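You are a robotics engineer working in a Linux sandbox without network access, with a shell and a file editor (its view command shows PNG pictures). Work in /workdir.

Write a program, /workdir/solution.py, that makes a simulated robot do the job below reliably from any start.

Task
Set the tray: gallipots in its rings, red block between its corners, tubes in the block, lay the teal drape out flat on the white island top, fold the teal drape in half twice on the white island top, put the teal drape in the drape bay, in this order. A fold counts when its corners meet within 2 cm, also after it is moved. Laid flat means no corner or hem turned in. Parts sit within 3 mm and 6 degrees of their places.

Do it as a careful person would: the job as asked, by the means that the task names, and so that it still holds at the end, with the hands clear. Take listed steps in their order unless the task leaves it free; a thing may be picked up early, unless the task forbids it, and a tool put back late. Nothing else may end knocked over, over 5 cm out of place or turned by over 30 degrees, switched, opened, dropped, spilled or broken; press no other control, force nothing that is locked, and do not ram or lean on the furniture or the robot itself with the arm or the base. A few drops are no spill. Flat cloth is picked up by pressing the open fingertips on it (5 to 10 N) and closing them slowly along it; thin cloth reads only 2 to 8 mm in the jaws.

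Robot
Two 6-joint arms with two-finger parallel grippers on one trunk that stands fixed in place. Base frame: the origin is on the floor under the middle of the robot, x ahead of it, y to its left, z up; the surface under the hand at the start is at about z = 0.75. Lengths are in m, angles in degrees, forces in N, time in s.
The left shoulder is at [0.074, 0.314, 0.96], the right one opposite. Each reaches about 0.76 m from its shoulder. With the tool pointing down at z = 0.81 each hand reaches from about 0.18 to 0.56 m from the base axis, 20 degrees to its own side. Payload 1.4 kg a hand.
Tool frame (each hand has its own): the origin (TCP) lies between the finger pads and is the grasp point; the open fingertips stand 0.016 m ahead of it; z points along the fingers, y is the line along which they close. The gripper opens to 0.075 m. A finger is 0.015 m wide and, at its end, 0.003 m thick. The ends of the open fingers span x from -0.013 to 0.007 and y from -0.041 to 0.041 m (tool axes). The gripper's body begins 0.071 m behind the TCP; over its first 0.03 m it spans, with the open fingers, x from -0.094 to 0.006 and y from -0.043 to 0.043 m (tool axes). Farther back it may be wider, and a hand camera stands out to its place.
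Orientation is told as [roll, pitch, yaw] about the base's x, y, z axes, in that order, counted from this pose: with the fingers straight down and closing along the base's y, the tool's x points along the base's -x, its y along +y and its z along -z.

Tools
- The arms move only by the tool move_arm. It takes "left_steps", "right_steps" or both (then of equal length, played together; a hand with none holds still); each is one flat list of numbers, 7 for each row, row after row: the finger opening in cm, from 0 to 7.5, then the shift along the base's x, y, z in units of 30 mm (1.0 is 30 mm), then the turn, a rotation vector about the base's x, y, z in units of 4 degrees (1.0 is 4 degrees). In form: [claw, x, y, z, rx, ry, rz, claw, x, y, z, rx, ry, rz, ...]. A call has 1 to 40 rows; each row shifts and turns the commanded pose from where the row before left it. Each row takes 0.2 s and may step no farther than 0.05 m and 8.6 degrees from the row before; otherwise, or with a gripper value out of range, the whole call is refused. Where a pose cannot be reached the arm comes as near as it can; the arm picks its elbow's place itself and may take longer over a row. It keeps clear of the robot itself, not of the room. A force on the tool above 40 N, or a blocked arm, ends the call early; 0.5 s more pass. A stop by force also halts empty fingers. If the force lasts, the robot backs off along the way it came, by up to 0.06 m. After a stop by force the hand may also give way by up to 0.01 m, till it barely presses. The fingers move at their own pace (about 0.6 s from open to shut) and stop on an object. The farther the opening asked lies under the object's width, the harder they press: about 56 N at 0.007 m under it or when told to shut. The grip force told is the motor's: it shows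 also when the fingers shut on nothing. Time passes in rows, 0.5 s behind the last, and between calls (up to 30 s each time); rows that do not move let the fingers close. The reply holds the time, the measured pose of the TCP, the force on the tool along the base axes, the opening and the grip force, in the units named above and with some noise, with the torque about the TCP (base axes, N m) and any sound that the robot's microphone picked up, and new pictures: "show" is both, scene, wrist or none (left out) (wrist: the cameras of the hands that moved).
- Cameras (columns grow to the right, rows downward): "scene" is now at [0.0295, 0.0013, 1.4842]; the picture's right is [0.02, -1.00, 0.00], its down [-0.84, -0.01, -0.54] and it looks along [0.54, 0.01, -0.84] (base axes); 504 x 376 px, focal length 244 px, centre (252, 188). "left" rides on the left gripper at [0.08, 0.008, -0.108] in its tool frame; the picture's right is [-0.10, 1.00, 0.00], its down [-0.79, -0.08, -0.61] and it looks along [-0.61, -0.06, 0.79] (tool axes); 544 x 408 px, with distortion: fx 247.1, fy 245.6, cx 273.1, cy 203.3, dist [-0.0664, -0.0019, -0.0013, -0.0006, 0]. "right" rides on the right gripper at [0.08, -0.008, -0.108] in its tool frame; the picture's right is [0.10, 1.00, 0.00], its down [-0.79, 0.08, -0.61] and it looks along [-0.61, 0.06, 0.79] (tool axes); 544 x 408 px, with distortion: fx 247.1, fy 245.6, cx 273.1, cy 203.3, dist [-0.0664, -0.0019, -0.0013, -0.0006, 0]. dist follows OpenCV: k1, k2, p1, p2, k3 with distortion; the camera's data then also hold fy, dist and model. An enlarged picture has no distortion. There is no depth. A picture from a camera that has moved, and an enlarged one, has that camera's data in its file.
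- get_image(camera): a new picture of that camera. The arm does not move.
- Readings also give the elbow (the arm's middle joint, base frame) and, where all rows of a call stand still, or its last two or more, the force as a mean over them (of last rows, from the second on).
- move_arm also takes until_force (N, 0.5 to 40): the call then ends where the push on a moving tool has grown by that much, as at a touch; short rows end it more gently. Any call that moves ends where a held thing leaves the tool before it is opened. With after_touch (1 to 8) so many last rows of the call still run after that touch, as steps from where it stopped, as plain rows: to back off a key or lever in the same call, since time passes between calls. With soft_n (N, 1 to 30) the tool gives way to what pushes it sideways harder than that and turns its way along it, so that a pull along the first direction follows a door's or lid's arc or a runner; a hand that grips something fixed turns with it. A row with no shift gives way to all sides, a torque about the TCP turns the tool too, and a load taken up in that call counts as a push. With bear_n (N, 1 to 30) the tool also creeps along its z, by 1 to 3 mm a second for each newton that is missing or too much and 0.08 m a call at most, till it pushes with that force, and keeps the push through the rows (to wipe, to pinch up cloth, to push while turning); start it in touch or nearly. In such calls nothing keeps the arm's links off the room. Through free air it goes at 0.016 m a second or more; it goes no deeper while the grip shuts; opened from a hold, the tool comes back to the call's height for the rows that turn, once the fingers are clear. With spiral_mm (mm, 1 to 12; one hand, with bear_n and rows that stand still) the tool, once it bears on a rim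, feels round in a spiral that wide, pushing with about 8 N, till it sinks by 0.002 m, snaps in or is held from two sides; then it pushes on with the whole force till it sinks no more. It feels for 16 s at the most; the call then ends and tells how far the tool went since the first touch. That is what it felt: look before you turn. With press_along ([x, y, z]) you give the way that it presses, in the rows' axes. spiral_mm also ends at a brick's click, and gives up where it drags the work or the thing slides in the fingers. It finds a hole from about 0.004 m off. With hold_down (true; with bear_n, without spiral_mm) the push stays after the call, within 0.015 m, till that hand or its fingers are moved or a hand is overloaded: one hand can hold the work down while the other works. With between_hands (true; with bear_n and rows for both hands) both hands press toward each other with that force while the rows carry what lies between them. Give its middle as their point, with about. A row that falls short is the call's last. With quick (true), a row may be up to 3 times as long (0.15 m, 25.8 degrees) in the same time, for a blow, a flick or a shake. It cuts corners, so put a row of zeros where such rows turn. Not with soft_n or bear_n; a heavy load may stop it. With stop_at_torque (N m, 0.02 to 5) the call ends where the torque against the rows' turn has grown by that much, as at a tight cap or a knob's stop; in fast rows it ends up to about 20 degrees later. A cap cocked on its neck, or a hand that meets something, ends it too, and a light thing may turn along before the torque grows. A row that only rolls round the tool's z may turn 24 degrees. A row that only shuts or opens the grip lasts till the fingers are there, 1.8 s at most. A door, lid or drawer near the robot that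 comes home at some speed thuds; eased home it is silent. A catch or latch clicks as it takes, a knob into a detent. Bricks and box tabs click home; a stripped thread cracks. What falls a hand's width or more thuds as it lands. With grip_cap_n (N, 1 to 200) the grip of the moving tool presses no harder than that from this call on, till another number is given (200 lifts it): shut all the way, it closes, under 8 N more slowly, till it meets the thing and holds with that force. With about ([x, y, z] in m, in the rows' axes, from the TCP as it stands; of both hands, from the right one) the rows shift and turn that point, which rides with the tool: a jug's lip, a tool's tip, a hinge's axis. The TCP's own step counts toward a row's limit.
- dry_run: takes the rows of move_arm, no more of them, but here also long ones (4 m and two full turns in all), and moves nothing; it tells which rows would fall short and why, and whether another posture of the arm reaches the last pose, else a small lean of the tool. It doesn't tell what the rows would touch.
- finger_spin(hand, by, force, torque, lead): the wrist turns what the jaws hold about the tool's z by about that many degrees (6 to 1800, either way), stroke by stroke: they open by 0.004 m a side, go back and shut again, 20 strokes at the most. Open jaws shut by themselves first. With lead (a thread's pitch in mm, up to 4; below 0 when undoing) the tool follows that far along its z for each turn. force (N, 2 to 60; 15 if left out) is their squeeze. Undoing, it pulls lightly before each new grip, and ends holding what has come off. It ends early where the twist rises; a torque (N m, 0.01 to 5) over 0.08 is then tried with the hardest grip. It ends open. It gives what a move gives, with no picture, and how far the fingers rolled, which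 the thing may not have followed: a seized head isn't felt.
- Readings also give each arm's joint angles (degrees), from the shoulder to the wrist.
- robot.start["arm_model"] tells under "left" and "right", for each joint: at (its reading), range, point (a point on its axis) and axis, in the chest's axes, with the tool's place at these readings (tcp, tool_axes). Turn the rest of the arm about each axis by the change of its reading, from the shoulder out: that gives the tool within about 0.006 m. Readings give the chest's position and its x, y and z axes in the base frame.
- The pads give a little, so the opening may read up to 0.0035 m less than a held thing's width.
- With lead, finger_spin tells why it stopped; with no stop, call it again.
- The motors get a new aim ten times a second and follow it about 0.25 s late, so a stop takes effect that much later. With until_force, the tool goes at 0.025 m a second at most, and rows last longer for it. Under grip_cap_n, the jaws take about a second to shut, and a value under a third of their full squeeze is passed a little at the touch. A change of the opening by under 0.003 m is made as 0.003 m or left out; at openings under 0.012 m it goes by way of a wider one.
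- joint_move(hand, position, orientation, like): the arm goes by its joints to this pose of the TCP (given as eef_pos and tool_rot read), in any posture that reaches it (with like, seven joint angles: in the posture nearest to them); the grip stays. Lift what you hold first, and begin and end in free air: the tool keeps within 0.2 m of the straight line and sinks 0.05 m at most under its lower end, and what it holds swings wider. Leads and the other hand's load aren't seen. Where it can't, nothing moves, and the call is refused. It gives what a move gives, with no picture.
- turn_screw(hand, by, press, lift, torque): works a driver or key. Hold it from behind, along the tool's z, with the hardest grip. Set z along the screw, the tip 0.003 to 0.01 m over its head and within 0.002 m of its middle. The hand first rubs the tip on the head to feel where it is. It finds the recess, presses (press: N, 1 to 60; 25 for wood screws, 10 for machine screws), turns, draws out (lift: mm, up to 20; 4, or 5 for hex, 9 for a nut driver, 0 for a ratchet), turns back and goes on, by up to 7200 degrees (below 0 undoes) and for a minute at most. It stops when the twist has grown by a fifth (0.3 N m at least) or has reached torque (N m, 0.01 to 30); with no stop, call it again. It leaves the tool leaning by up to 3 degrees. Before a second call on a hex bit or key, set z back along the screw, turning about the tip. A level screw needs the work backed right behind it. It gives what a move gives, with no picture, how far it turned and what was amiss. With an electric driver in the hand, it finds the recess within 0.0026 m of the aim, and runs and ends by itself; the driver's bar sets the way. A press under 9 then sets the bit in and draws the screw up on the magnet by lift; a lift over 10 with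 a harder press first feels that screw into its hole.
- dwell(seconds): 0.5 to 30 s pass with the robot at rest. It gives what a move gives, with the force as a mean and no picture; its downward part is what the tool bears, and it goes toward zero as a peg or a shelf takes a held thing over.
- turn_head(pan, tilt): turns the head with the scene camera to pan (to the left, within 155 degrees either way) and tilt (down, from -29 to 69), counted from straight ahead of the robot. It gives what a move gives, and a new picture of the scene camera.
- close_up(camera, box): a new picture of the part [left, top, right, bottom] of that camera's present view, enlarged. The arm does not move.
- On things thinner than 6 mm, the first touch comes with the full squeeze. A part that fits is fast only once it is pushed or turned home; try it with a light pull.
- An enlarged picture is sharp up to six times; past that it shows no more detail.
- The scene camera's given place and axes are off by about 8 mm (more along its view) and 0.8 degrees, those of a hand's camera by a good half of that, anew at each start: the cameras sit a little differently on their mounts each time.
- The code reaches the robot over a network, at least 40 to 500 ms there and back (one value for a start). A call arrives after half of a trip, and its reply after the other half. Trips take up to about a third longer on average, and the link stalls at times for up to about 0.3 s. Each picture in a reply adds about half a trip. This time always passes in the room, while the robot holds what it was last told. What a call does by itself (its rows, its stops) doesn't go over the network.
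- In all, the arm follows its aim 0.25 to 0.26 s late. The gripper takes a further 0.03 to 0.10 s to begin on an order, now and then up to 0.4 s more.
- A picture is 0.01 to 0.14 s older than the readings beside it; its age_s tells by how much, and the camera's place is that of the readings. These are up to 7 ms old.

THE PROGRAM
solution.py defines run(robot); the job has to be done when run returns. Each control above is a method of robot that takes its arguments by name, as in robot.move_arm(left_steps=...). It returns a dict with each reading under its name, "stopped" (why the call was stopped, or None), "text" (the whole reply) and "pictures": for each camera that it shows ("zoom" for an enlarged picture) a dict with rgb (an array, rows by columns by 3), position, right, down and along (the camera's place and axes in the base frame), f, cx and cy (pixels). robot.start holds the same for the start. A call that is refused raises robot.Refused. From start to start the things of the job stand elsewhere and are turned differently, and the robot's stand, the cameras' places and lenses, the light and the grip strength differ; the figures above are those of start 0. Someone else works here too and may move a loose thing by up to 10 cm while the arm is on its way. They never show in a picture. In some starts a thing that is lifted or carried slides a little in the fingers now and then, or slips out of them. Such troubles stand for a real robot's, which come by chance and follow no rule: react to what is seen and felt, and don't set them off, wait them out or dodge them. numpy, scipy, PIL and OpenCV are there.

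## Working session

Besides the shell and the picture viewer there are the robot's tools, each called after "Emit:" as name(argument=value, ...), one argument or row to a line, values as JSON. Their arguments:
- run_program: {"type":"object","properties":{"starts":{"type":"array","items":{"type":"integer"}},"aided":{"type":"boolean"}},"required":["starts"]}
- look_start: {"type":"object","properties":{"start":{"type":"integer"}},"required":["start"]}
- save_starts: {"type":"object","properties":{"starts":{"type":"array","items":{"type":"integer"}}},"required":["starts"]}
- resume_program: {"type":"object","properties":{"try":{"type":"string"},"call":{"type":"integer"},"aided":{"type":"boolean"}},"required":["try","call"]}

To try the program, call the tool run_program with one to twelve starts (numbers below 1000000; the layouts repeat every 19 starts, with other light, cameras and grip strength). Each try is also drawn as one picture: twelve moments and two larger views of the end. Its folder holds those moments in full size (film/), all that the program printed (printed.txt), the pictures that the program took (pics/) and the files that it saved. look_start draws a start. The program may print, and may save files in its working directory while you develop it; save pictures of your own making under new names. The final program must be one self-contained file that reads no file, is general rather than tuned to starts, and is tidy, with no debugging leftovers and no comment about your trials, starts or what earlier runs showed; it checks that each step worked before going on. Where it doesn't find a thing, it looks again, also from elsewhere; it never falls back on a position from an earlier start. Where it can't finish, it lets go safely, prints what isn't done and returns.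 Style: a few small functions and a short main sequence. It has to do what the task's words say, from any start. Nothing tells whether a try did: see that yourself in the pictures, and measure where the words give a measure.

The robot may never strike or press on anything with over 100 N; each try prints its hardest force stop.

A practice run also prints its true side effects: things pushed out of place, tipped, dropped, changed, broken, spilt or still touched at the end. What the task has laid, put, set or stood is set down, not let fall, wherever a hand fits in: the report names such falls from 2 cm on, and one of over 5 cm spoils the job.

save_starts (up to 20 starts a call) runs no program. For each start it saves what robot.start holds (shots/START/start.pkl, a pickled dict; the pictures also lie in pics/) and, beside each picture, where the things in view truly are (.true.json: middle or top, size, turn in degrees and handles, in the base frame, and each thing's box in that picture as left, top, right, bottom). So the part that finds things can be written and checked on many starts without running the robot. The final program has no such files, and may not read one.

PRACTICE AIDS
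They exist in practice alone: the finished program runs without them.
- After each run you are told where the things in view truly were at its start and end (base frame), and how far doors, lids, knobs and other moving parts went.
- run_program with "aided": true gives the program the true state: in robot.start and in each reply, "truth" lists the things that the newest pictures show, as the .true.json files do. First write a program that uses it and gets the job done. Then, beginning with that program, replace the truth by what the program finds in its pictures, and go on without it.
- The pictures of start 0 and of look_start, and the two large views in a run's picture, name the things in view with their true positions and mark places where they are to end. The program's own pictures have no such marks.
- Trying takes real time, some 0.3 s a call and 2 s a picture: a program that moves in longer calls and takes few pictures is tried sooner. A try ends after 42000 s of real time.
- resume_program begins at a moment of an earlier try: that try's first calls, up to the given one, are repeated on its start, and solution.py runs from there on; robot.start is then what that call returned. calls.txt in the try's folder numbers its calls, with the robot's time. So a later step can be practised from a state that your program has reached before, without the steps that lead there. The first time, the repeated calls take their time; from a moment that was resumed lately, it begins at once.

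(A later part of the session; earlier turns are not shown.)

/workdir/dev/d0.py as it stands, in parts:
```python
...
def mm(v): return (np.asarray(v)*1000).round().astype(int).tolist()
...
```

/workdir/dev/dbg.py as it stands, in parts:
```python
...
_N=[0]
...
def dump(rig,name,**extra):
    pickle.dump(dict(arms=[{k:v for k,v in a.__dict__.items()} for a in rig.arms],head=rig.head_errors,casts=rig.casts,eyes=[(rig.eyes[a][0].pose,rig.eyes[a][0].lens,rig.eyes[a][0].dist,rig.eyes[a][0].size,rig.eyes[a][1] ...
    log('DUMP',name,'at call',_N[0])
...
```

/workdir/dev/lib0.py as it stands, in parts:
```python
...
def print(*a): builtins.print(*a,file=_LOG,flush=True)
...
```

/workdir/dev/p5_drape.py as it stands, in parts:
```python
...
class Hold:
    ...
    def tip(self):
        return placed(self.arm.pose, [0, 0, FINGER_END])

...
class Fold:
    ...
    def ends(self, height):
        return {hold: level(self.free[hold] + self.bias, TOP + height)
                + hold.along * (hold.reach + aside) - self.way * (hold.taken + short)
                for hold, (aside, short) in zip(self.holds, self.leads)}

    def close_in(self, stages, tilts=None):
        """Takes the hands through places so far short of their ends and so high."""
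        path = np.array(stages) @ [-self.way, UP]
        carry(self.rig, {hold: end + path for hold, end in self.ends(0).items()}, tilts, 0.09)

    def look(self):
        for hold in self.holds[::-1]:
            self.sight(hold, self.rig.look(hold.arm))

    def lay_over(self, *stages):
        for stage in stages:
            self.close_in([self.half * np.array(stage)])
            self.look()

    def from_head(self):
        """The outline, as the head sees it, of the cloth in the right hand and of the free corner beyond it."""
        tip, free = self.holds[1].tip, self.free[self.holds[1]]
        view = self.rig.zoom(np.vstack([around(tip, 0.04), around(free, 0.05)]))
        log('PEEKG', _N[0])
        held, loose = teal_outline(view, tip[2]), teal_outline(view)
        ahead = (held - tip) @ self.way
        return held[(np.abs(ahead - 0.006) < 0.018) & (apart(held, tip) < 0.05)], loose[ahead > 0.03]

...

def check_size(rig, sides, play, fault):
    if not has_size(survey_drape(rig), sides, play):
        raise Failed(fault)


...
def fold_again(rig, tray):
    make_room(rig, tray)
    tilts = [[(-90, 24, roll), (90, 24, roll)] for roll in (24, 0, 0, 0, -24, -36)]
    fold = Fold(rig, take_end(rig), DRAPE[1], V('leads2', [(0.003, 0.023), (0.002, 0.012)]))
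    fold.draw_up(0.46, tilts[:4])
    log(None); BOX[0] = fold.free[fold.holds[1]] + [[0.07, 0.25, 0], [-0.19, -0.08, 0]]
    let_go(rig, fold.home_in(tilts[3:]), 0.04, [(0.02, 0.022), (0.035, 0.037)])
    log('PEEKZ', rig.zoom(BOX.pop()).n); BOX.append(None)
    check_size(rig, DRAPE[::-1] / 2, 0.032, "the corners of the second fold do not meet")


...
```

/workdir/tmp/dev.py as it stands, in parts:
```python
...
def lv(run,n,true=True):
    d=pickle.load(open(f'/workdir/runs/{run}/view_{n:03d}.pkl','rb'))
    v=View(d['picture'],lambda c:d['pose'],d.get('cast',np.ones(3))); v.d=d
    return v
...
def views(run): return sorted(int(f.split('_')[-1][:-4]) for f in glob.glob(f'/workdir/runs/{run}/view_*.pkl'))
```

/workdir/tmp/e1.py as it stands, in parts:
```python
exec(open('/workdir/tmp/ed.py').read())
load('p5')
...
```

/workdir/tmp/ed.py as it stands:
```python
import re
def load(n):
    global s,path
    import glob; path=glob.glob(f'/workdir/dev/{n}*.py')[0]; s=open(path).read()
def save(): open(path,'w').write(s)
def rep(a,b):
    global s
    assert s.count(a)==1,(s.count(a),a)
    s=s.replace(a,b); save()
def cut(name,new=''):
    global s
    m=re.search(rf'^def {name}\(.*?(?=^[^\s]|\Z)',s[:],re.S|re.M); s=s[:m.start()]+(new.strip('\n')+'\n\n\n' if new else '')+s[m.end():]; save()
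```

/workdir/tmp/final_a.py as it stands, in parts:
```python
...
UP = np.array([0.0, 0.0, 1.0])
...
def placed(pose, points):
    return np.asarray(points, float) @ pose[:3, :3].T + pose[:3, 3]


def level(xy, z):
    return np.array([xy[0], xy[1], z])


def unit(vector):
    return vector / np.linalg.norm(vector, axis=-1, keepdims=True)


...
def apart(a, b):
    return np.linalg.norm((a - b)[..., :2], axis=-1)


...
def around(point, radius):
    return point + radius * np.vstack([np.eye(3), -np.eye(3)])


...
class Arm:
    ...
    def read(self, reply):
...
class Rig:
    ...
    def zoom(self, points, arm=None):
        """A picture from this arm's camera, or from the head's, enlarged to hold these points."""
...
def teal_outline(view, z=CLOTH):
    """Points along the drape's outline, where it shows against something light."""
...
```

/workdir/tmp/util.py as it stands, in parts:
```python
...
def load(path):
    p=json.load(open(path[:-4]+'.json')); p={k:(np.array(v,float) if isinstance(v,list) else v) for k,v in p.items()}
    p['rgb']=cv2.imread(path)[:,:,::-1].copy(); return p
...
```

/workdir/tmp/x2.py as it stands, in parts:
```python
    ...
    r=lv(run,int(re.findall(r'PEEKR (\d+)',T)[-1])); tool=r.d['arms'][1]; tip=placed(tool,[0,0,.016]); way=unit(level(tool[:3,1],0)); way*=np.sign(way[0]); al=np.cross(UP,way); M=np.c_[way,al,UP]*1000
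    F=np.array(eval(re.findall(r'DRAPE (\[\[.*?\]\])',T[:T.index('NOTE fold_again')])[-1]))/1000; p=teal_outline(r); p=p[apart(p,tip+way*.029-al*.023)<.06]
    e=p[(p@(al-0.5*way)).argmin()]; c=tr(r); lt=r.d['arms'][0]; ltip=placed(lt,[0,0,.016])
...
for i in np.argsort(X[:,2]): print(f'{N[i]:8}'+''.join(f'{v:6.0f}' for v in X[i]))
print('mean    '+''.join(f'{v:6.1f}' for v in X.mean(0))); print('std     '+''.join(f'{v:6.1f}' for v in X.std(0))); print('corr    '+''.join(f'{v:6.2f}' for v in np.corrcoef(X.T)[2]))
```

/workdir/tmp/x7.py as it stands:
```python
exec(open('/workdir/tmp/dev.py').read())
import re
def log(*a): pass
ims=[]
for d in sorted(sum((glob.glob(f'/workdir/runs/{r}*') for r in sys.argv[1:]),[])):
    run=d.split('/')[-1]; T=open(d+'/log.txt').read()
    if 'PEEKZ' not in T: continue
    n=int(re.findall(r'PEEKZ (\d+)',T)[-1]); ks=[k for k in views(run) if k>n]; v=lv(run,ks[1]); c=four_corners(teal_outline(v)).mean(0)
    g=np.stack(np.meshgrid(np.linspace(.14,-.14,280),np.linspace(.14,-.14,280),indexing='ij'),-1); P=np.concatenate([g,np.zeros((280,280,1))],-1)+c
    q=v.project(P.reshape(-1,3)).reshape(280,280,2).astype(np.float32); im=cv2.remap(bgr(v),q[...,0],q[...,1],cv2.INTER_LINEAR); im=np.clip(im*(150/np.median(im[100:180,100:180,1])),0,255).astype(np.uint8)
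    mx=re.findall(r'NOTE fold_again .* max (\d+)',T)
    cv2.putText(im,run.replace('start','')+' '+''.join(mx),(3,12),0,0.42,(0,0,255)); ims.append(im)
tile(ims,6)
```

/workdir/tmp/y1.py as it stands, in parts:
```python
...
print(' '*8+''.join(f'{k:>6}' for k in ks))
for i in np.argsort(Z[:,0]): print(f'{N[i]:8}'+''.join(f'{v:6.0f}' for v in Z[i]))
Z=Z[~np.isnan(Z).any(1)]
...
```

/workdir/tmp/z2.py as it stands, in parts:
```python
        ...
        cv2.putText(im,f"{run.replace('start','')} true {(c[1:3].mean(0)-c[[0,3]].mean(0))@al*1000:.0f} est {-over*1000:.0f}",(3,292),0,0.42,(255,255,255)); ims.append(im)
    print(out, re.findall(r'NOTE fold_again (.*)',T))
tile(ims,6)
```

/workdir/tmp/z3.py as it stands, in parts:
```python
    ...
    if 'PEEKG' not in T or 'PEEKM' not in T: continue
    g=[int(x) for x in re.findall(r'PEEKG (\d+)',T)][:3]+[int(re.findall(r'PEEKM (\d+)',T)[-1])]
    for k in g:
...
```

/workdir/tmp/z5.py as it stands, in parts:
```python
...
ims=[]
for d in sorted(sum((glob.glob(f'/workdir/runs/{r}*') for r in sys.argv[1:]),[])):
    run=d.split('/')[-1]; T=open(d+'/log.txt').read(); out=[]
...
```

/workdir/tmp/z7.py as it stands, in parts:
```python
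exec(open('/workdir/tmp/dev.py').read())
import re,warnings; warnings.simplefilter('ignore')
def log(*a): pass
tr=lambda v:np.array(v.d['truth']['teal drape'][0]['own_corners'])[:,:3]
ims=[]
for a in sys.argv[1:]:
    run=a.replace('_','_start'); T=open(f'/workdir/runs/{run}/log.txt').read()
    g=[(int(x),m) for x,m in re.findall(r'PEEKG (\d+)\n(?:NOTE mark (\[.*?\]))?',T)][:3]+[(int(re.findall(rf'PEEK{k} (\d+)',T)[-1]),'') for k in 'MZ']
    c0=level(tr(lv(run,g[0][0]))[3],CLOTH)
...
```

View /workdir/tmp/m.png

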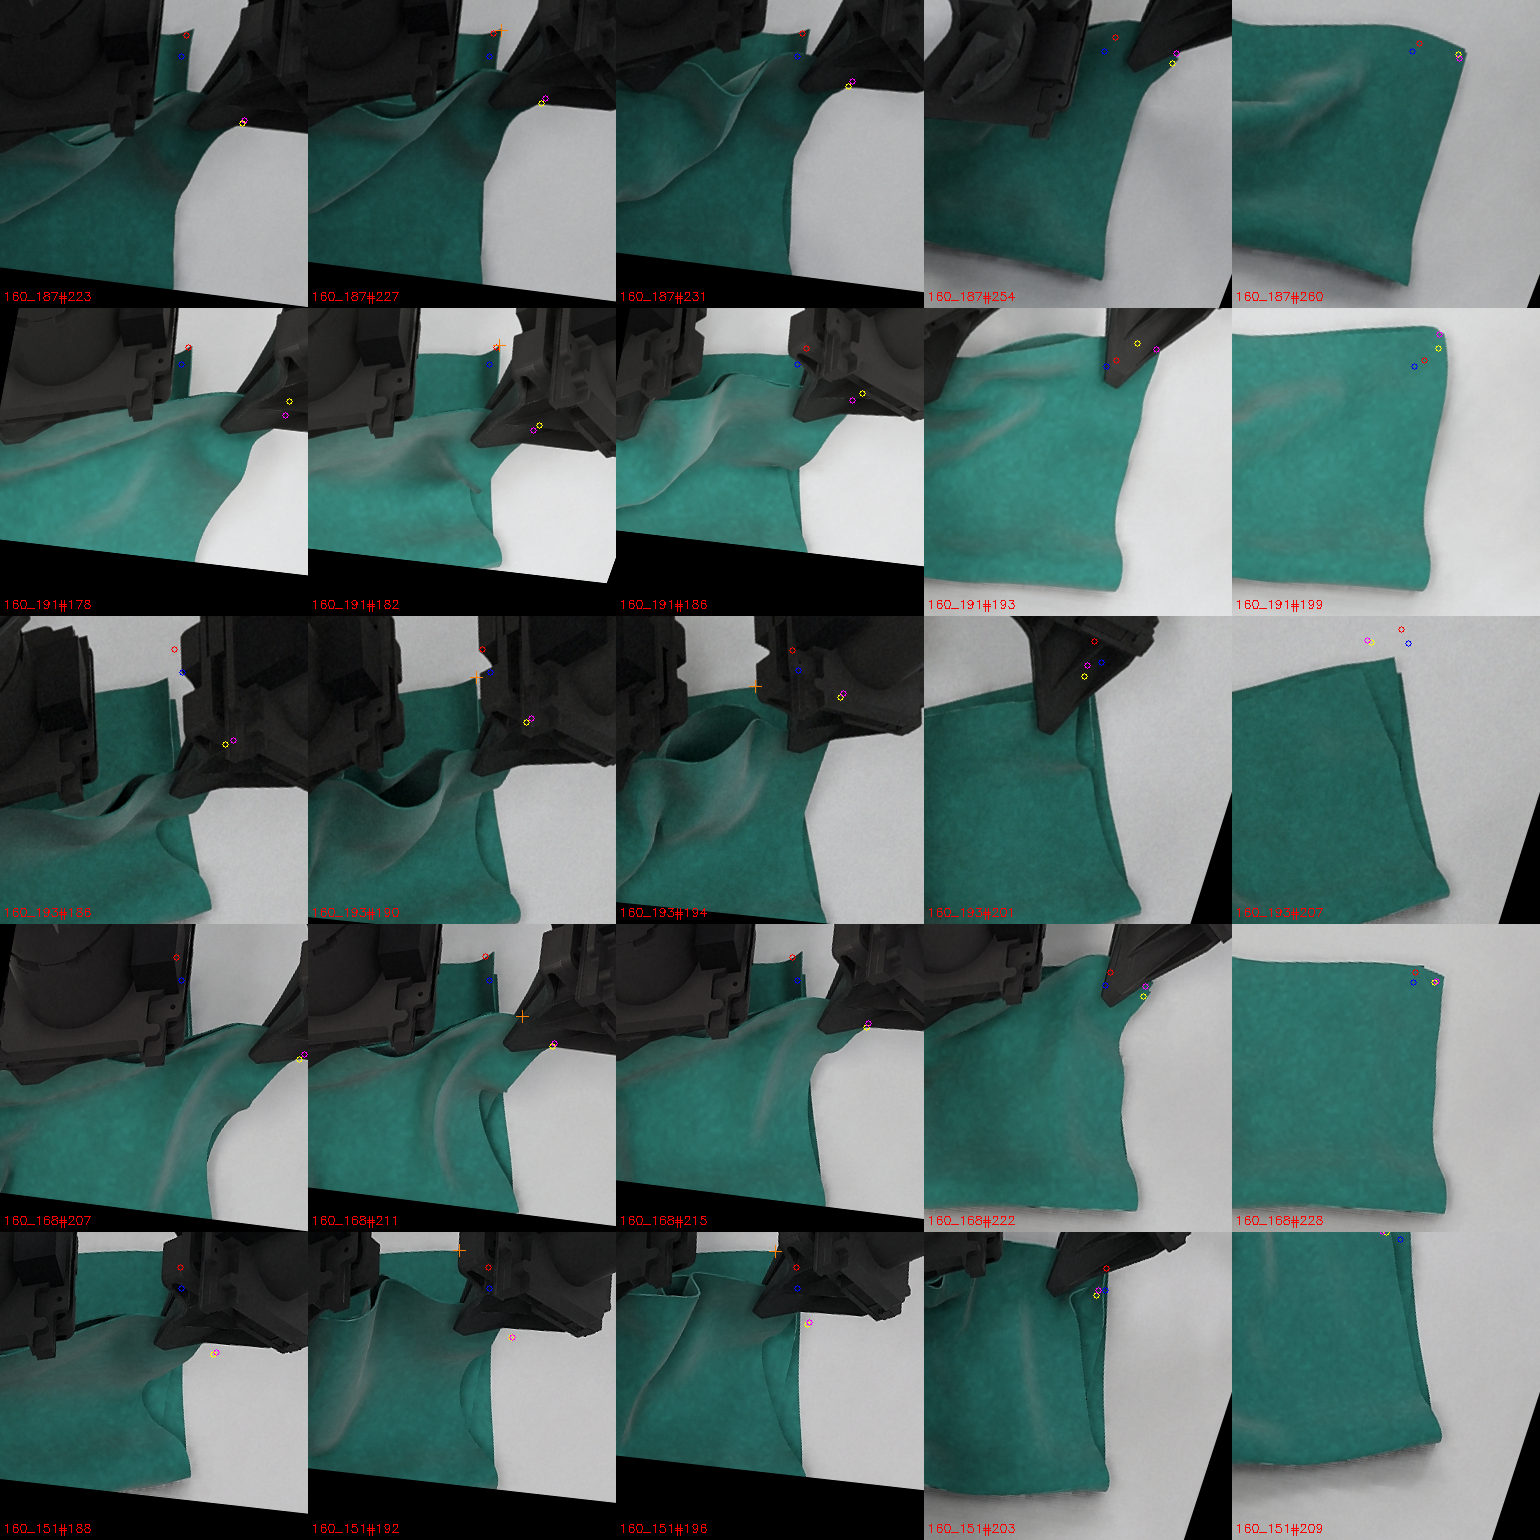

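```bash
cd /workdir && cat > tmp/z4.py <<'EOF'
exec(open('/workdir/tmp/dev.py').read())
import re,warnings; warnings.simplefilter('ignore')
def log(*a): pass
tr=lambda v:np.array(v.d['truth']['teal drape'][0]['own_corners'])[:,:3]
X=[];N=[]
for d in sorted(sum((glob.glob(f'/workdir/runs/{r}*') for r in sys.argv[1:]),[])):
  run=d.split('/')[-1]; T=open(d+'/log.txt').read()
  if T.count('PEEKG')<3 or 'PEEKM' not in T or 'NOTE fold_again' not in T: continue
  G=[int(x) for x in re.findall(r'PEEKG (\d+)',T)]
  for j in range(len(G)//3):
    g=G[3*j:3*j+3]
    F=np.array(eval(re.findall(r'DRAPE (\[\[.*?\]\])',T[:T.index('NOTE fold_again')])[-1]))/1000
    m=lv(run,int(re.findall(r'PEEKM (\d+)',T)[-1])); tool=m.d['arms'][1]; way=unit(level(tool[:3,1],0)); way*=np.sign(way[0]); al=np.cross(UP,way); A=al*1000
    f=lv(run,next(k for k in views(run) if k>g[2] and lv(run,k).d['side']=='right')); cf=tr(f); tf=placed(f.d['arms'][1],[0,0,.016]); cm=tr(m); tm=placed(tool,[0,0,.016])
    x=dict(true1=(cf[1:3].mean(0)-cf[[0,3]].mean(0))@A, rel=(F[1:3].mean(0)-F[[0,3]].mean(0)-cm[1:3].mean(0)+cm[[0,3]].mean(0))@A)
    x['fin1']=x['true1']+x['rel']; ln=lambda v:np.degrees(np.arcsin(v.d['arms'][1][:3,2]@al))
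    p=teal_outline(f); p=p[apart(p,tf+way*.029-al*.023)<.06]; e=p[(p@(al-0.5*way)).argmin()]; x['wrist']=(tf-e)@A-x['fin1']; x['lean0']=ln(lv(run,g[0])); x['lean']=ln(f); last=np.nan
    for i,k in enumerate(g):
        v=lv(run,k); c=tr(v); tip=placed(v.d['arms'][1],[0,0,.016])
        p=teal_outline(v,tip[2]); run_=(p-tip)@way; held=p[(np.abs(run_-.006)<.018)&(apart(p,tip)<.05)]
        low=teal_outline(v)[run_>.03]; low=low[apart(low,c[3])<.06]; st=low[apart(low[:,None],low+way*.012).min(1,initial=1)<.003]; D=np.median(st@A) if len(st)>=3 else np.nan
        x[f'E{i}']=((held-tip)@A).min(); x[f'D{i}']=D-c[[0,3]].mean(0)@A
        if D==D: last=D; mv=(cf-c)[[0,3]].mean(0)@A
    x['mv']=mv; x['r']=x['E0']+tf@A-last-x['fin1']; x['rE1']=x['r']-x['E0']+x['E1']; x['rnoE']=x['r']-x['E0']
    X.append(list(x.values())); N.append(run.replace('start',''))
X=np.array(X,float); pickle.dump((N,list(x),X),open('/workdir/tmp/z4.pkl','wb'))
print(' '*8+''.join(f'{k:>6}' for k in x))
for i in range(len(N)): print(f'{N[i]:8}'+''.join(f'{v:6.0f}' for v in X[i]))
print('mean    '+''.join(f'{v:6.1f}' for v in np.nanmean(X,0))); print('std     '+''.join(f'{v:6.1f}' for v in np.nanstd(X,0)))
EOF
python3 tmp/z4.py 157 160
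```

```text
         true1   rel  fin1 wrist lean0  lean    E0    D0    E1    D1    E2    D2    mv     r   rE1  rnoE
157_157     -3     2    -0    12    48    49   -26   nan   -26    -7   -15    -7    -2     7     7    33
157_164     17    -2    15    -7    36    42    -7     4    -8     4    -6   nan     2     3     2    10
157_168      2     8    10    25    36    42   -21   -10   -22   -10   -15    41     0   -54   -54   -33
157_173      4    -2     1    22    36    42   -20    -3   -21    -3   -19    -3    -6     6     5    27
157_182      3    -4    -1    19    36    42   -27    -6   -25    -7   -20    -0    -3    -0     1    26
157_186     -5    -4   -10    26    36    36   -19    -6   -19   nan   -17   nan    -1     6     6    25
157_187     17     9    26    19    35    48   -17   -12   -14    -9   -23   nan     4    -2     1    16
157_188     -1    -0    -1    23    36    42   -19     3   -19     4   -17   nan    -1     9     9    28
157_191    -10     4    -6    35    36    36   -24    -7   -24    -5   -24    -5    -0    -6    -7    17
157_194     -4     4    -1    17    37    43   -30    -2   -26    -1   -25    -0     3     6     9    36
160_151     12     2    14    -8    36    42   -21   nan   -20   nan   -23   nan     3   nan   nan   nan
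160_157      5     2     7    19    36    42   -28    -5   -29    -4   -27    -1    -5    -6    -7    22
160_157     -2     2    -1    19    42    42   -25    -1   -28    -1   -28   nan     0     1    -2    26
160_160      0    -1    -0    25    42    42   -27     1   -27     0   -27     0    -0     2     2    29
160_160    -12    -1   -13    26    42    42   -17     1   -19     1   -30     2     2    12    11    30
160_164     -4    -0    -4    -1    36    42   -15     5   -15     5   -12     5    -2     4     4    19
160_164    -10    -0   -10     1    42    42   -11     5   -14     5   -12     5    -0    10     7    21
160_164     -6    -0    -6     1    42    42   -12     4   -14     5   -14   nan    -2     8     6    20
160_168    -19     3   -16    27    42    36   -21   -13   -20   -11   -23    -8    -5    -6    -6    15
160_173    -10     1    -8    13    36    30   -17    -3   -17    -3   -23    -2     1    10    10    27
160_179    -11     6    -5    21    36    42   -20    -1   -20    -1   -18    -1     6     5     4    24
160_181     -7    -2    -8    42    36    36   -17   nan   -19    -6   -20    -6     2     7     5    24
160_187    -22     4   -18    32    42    36   -21    -8   -22    -9   -21    -9    -4    -4    -4    18
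160_187    -35     4   -31    38    42    42   -22   nan   -24    -6   -23    -9     1     2     1    24
160_188     -2     2     0    18    36    36   -23     4   -23     4   -22     4    -0    -0    -1    22
160_191    -10     2    -8    27    42    24   -28    -8   -28    -8   -30   nan    -5   -15   -15    13
160_193     16     6    23    11    36    29   -25    -1   -24     5   -26   nan     2    -5    -4    20
mean      -3.4   1.7  -1.8  18.6  38.5  39.6 -20.7  -2.6 -21.0  -2.4 -20.8   0.4  -0.5  -0.0  -0.4  20.7
std       11.5   3.3  11.9  12.6   3.3   5.4   5.4   5.4   5.0   5.1   5.8  10.8   3.0  12.5  12.4  12.2
```

```bash
cd /workdir && sed -i "s/if D==D: last=D;/x[f'A{i}']=(held[(held@A).argmin()]-tip)@way*1000\n        if D==D and i<2: last=D;/" tmp/z4.py && python3 tmp/z4.py 157 160 | cut -c1-8,21-62,75-80,99-130 && python3 - <<'EOF'
import pickle,numpy as np,itertools
N,K,X=pickle.load(open('/workdir/tmp/z4.pkl','rb')); ok=~np.isnan(X[:,K.index('r')]); X=X[ok]; N=np.array(N)[ok]; d=dict(zip(K,X.T))
d['dlean']=d['lean']-d['lean0']; d['Em']=(d['E0']+d['E1'])/2; d['Am']=(d['A0']+d['A1'])/2; d['wdiff']=d['wrist']-d['rnoE']
y=d['rnoE']
for ks in [(),('E0',),('E1',),('Em',),('Am',),('E0','A0'),('E1','A1'),('Em','Am'),('Em','Am','dlean'),('Em','dlean'),('Em','Am','lean'),('Em','Am','dlean','wdiff')]:
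    A=np.c_[np.ones(len(y)),*[d[k] for k in ks]]; c=np.linalg.lstsq(A,y,rcond=None)[0]
    loo=np.concatenate([y[N==n]-A[N==n]@np.linalg.lstsq(A[N!=n],y[N!=n],rcond=None)[0] for n in set(N)])
    print(ks,c.round(2),(y-A@c).std().round(1),loo.std().round(1),np.abs(loo).max().round())
EOF
```

```text
          fin1 wrist lean0  lean    E0    D0    A0    A1    mv     r   rE1  rnoE
157_157     -0    12    48    49   -26   nan    11    10    -2     8     8    34
157_164     15    -7    36    42    -7     4    -1    -1     2     3     2    10
157_168     10    25    36    42   -21   -10    17    18     0    -3    -4    18
157_173      1    22    36    42   -20    -3     3     3    -6     6     5    26
157_182     -1    19    36    42   -27    -6     7     5    -3     6     7    32
157_186    -10    26    36    36   -19    -6     3     4    -1     6     6    25
157_187     26    19    35    48   -17   -12    14    14     4    -2     1    16
157_188     -1    23    36    42   -19     3    -3    -4    -1     9     9    28
157_191     -6    35    36    36   -24    -7     9    10    -0    -6    -7    18
157_194     -1    17    37    43   -30    -2     9     8     3     7    10    36
160_151     14    -8    36    42   -21   nan    10     9     3   nan   nan   nan
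160_157      7    19    36    42   -28    -5    12    12    -5    -3    -4    26
160_157     -1    19    42    42   -25    -1     8    11     0     1    -2    26
160_160     -0    25    42    42   -27     1     5     6    -0     2     2    29
160_160    -13    26    42    42   -17     1     5     3     2    13    12    31
160_164     -4    -1    36    42   -15     5     3     3    -2     5     4    19
160_164    -10     1    42    42   -11     5     1     2    -0    10     7    22
160_164     -6     1    42    42   -12     4     2     1    -2     8     6    20
160_168    -16    27    42    36   -21   -13    17    15    -5    -3    -3    17
160_173     -8    13    36    30   -17    -3     3     2     2    11    11    28
160_179     -5    21    36    42   -20    -1     4     5     6     5     4    24
160_181     -8    42    36    36   -17   nan     3     5     2     7     5    24
160_187    -18    32    42    36   -21    -8    15    16    -5    -4    -4    17
160_187    -31    38    42    42   -22   nan    16    17     1    -1    -2    22
160_188      0    18    36    36   -23     4    -1    -2    -0    -0    -1    22
160_191     -8    27    42    24   -28    -8    10    11    -5   -15   -15    13
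160_193     23    11    36    29   -25    -1     6     6     2    -5    -4    20
mean      -1.8  18.6  38.5  39.6 -20.7  -2.6   6.9   7.0  -0.4   2.5   2.2  23.2
std       11.9  12.6   3.3   5.4   5.4   5.4   5.6   5.8   3.0   6.3   6.2   6.3
() [23.22] 6.3 6.6 14.0
('E0',) [12.77 -0.5 ] 5.7 6.3 15.0
('E1',) [12.25 -0.52] 5.7 6.3 16.0
('Em',) [12.31 -0.52] 5.7 6.3 16.0
('Am',) [24.64 -0.21] 6.2 6.8 17.0
('E0', 'A0') [11.28 -0.75 -0.52] 5.1 5.7 15.0
('E1', 'A1') [10.11 -0.8  -0.53] 5.0 5.7 15.0
('Em', 'Am') [10.45 -0.79 -0.53] 5.0 5.6 15.0
('Em', 'Am', 'dlean') [ 7.71 -0.9  -0.53  0.37] 4.5 5.6 13.0
('Em', 'dlean') [ 9.48 -0.64  0.38] 5.3 6.4 13.0
('Em', 'Am', 'lean') [-13.72  -0.93  -0.61   0.55] 4.0 5.1 14.0
('Em', 'Am', 'dlean', 'wdiff') [ 6.59 -0.87 -0.34  0.28 -0.16] 4.2 5.6 12.0
```

```bash
cd /workdir && python3 - <<'EOF'
exec(open('/workdir/tmp/ed.py').read())
load('p5')
a=s.index("    def from_head(self):"); b=s.index("def check_size(")
s=s[:a]+'''    def landing_line(self):
        """Where, along the hem, the head sees that the right hand belongs for the side edges to meet; or None."""
        right, free = self.holds[1], self.free[self.holds[1]]
        view = self.rig.zoom(np.vstack([around(right.tip, 0.04), around(free, 0.05)]))
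        log('PEEKG', _N[0])
        held, loose = teal_outline(view, right.tip[2]) - right.tip, teal_outline(view)
        loose = loose[(held @ self.way > 0.03) & (apart(loose, free) < 0.06)]
        edge = loose[apart(loose[:, None], loose + self.way * 0.012).min(1, initial=1) < 0.003]
        held = held[(np.abs(held @ self.way - 0.006) < 0.018) & (np.abs(held @ right.along) < 0.045)]
        if min(len(edge), len(held)) < 3:
            return None
        overhang = 0.006 - held[(held @ right.along).argmin()] @ (right.along + 0.6 * self.way)
        log('NOTE mark', mm(np.median(edge, axis=0)[:2]), 'overhang', mm(overhang))
        return np.median(edge @ right.along) + overhang

    def descend(self, tilts):
        """Lays the held corners over till they are just above the free ones, lining the side edges up on the way."""
        right, lines = self.holds[1], []
        for short, high in ((0.68, 0.8), (0.54, 0.68), (0.35, 0.5)):
            self.lay_over((short, high))
            line = self.landing_line() if high > 0.6 else None
            lines += [] if line is None else [line]
            if lines:
                self.bias += right.along * (np.mean(lines) - self.ends(0)[right] @ right.along)
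        self.close_in([(0.022, 0.035), (0.006, 0.02)], tilts)
        self.close_in([(0, 0.018)])

    def shortfall(self):
        """How far the right hand, close above the free corner, still has to go ahead."""
        right = self.holds[1]
        points = teal_outline(self.rig.look(right.arm))
        points = points[apart(points, self.free[right]) < 0.055] - right.tip
        return points[(points @ (right.along - self.way / 2)).argmin()] @ self.way - 0.025 if len(points) else 0

    def home_in(self, tilts):
        """Lands the held corners by sight, anew from above if the cloth slides away; returns the hands' ends."""
        right = self.holds[1]
        for play in (0.008, 0.008, 0.009, 0.011, np.inf):
            self.descend(tilts[1:])
            short = self.shortfall()
            log('NOTE key home', mm(short), 'bias', mm(self.bias[:2]), 'off', mm(right.tip - self.ends(0.018)[right]))
            if abs(short) < play:
                self.bias += self.way * (short + (right.tip - self.ends(0)[right]) @ self.way)
                return self.ends(0.018)
            self.close_in([(0.022, 0.035), (0.05, 0.075)], tilts[1::-1])
            self.bias += self.way * np.clip(0.7 * short, -0.012, 0.012)


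'''+s[b:]
save()
rep("tilts = [[(-90, 24, roll), (90, 24, roll)] for roll in (24, 0, 0, 0, -24, -36)]","tilts = [[(-90, 24, roll), (90, 42 - max(0, roll) / 2, roll)] for roll in (24, 0, 0, 0, -24, -36)]")
rep("42 - max(0, roll) / 2","42")
EOF
python3 tmp/x7.py 160; grep -h "NOTE key [pshcb] " runs/160_start19[1]/log.txt runs/160_start173/log.txt runs/160_start168/log.txt; cat tmp/w3.py | head -20
```

```text
NOTE key p [[3, -6, 2], [10, -15, 4], [10, -9, 21]] max 24
NOTE key s [[3, -7, 2], [9, -17, 1], [10, -8, 20]] max 23
NOTE key h [[2, -6, 2], [8, -16, 1], [9, -8, 20]] max 23
NOTE key c [[4, -2, 1], [19, -20, 0], [9, -7, 5]] max 27
NOTE key b [[4, -2, 2], [19, -20, 0], [9, -8, 5]] max 27
NOTE key p [[2, -8, 2], [-2, -12, 2], [-7, -10, 5]] max 13
NOTE key s [[2, -9, 1], [-2, -13, 2], [-7, -11, 5]] max 13
NOTE key h [[2, -9, 2], [-3, -13, 2], [-11, -11, 5]] max 16
NOTE key c [[2, -6, 2], [-3, -10, 2], [-13, -7, 6]] max 15
NOTE key b [[2, -6, 2], [-3, -9, 2], [-14, -7, 6]] max 16
NOTE key p [[6, -1, 2], [0, -15, 0], [-2, -15, 4]] max 16
NOTE key s [[6, -1, 2], [1, -15, 0], [-2, -15, 4]] max 16
NOTE key h [[7, -1, 2], [1, -15, 0], [-3, -16, 3]] max 18
NOTE key c [[8, 2, 2], [2, -11, 0], [-9, -11, 3]] max 21
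NOTE key b [[8, 2, 2], [3, -11, 0], [-9, -11, 3]] max 21
import re,glob,sys,numpy as np
np.set_printoptions(linewidth=200,precision=1,suppress=True); X=[]
for d in sorted(sum((glob.glob(f'/workdir/runs/{r}*') for r in sys.argv[1:]),[])):
    T=open(d+'/log.txt').read()
    try: S=[np.array(eval(re.findall(rf'NOTE {k} (\[\[.*?\]\])',T)[-1]))[:,:2] for k in ('fold_again','key p','key s','key h','key c','key b')]
    except IndexError: continue
    g=re.findall(r'NOTE key gather l (\S+) lean (\S+) (.*)',T)[-1]
    D=np.diff(S,axis=0); bay=re.findall(r'NOTE key bay (.*)',T)[-1]
    X.append((S[-1][2]-S[0][2])@[-1,1]); X[-1]=(X[-1],d[-12:].replace('start',''),'C',D[:,2].tolist(),'B',(S[-1]-S[0])[1].tolist(),'A',(S[-1]-S[0])[0].tolist(),*g,bay,D[:,2])
for x in sorted(X,key=lambda x:x[0]): print(*x[1:-1])
print(np.mean([x[-1] for x in X],0).tolist().__repr__()[:0],np.mean([x[-1] for x in X],0).ravel(),np.std([x[-1] for x in X],0).ravel())
```

View /workdir/tmp/m.png

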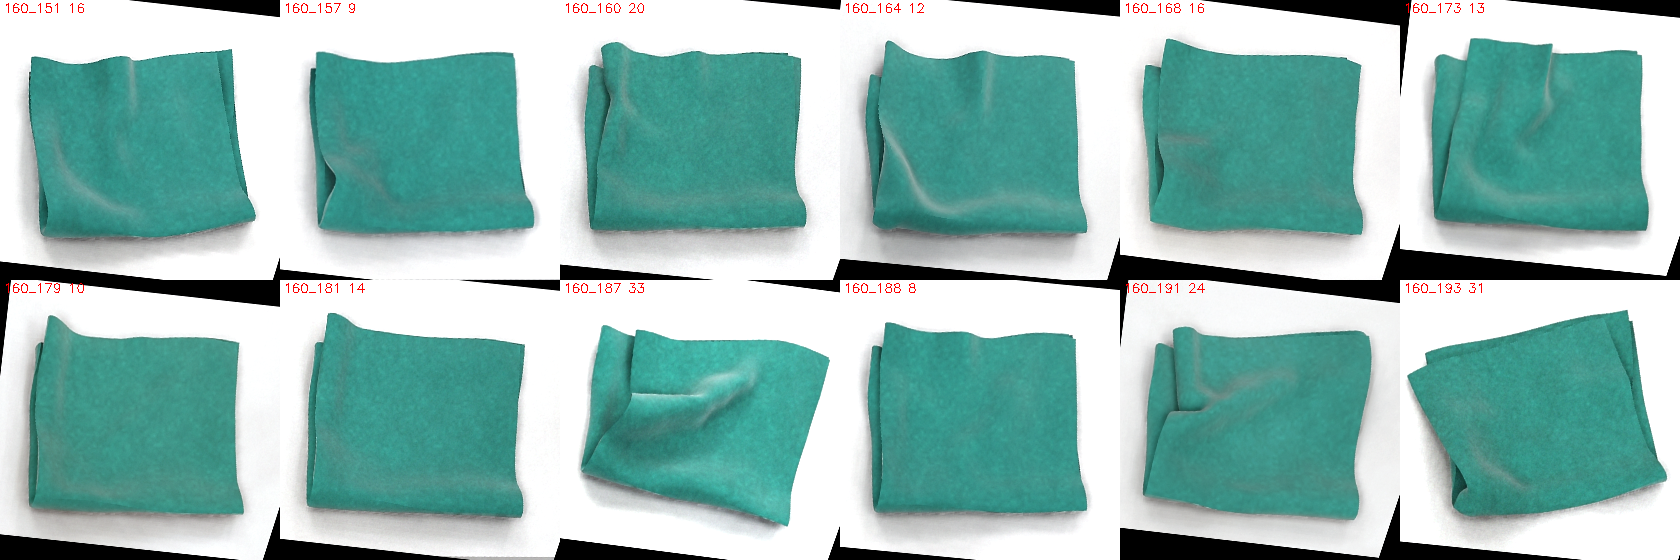

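```bash
cd /workdir && cat b.sh f.sh r.sh && wc -l dev/p*.py && cat dev/e45.py dev/e44.py
```

```text
#!/bin/bash
# development build: parts + debug hooks + experiment
cd /workdir; cat dev/p[0-9]_*.py dev/dbg.py "$@" > solution.py; python3 -m py_compile solution.py && python3 tmp/undef.py solution.py && date
#!/bin/bash
# final build: parts without the development hooks
cd /workdir; python3 - <<'PY'
import re,glob
s=''.join(open(f).read() for f in sorted(glob.glob('dev/p[0-9]_*.py')))
s=re.sub(r'^ *log\(.*\n','',s,flags=re.M)
s=re.sub(r"\bV\('\w+', ((?:[^()]|\([^()]*\))*)\)",r'\1',s)
s=re.sub(r'\n{4,}','\n\n\n',s)
open('solution.py','w').write(s)
PY
python3 -m py_compile solution.py && python3 tmp/undef.py solution.py x; wc solution.py
#!/bin/bash
# resume build: r.sh 065_2:fold1,065_0:46 files...
cd /workdir; python3 - "$1" <<'PY'
import sys,base64,pickle,re,glob,numpy as np
L=[]
for item in sys.argv[1].split(','):
    r,d=item.split(':'); r=r.replace('_','_start')
    if d.isdigit():
        v=pickle.load(open(f'runs/{r}/view_{int(d):03d}.pkl','rb')); casts={}
        for f in sorted(glob.glob(f'runs/{r}/view_*.pkl')):
            w=pickle.load(open(f,'rb')); casts[w['side'] or 'scene']=w['cast']
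            if len(casts)==3: break
        o=v['state'][0]['obstacles']; x=o[72,:3]-o[0,:3]; x/=np.linalg.norm(x); T=np.eye(4); T[:3,:3]=np.c_[x,np.cross([0,0,1],x),[0,0,1]]; T[:3,3]=o[0,:3]-T[:3,:3]@[-0.057,0.13,0.010]
        st=dict(arms=v['state'],head=v['head'],casts=casts,n=int(d),tray=T)
    else: st=pickle.load(open(f'runs/{r}/{d}.pkl','rb'))
    st['name']=d; st['run']=r
    m=re.search(rf"^{st['n']} ([0-9.]+)",open(f'runs/{r}/calls.txt').read(),re.M); st['time']=float(m.group(1)) if m else 0
    L.append(base64.b64encode(pickle.dumps(st))); print(r,d,'call',st['n'],st['time'])
open('tmp/state.py','w').write(f'STATE={L!r}\n')
PY
shift; ./b.sh tmp/state.py "$@"
  484 dev/p1_base.py
  257 dev/p2_calib.py
  481 dev/p3_parts.py
  112 dev/p4_drape_sight.py
  609 dev/p5_drape.py
   53 dev/p6_main.py
 1996 total
JOB[0]=('x',set_tubes); P['play']=0.04
@guarded
def run(robot):
    log('NOTE key V',len(P)); main(robot)
@guarded
def run(robot):
    log('NOTE key V',len(P)); main(robot)
```

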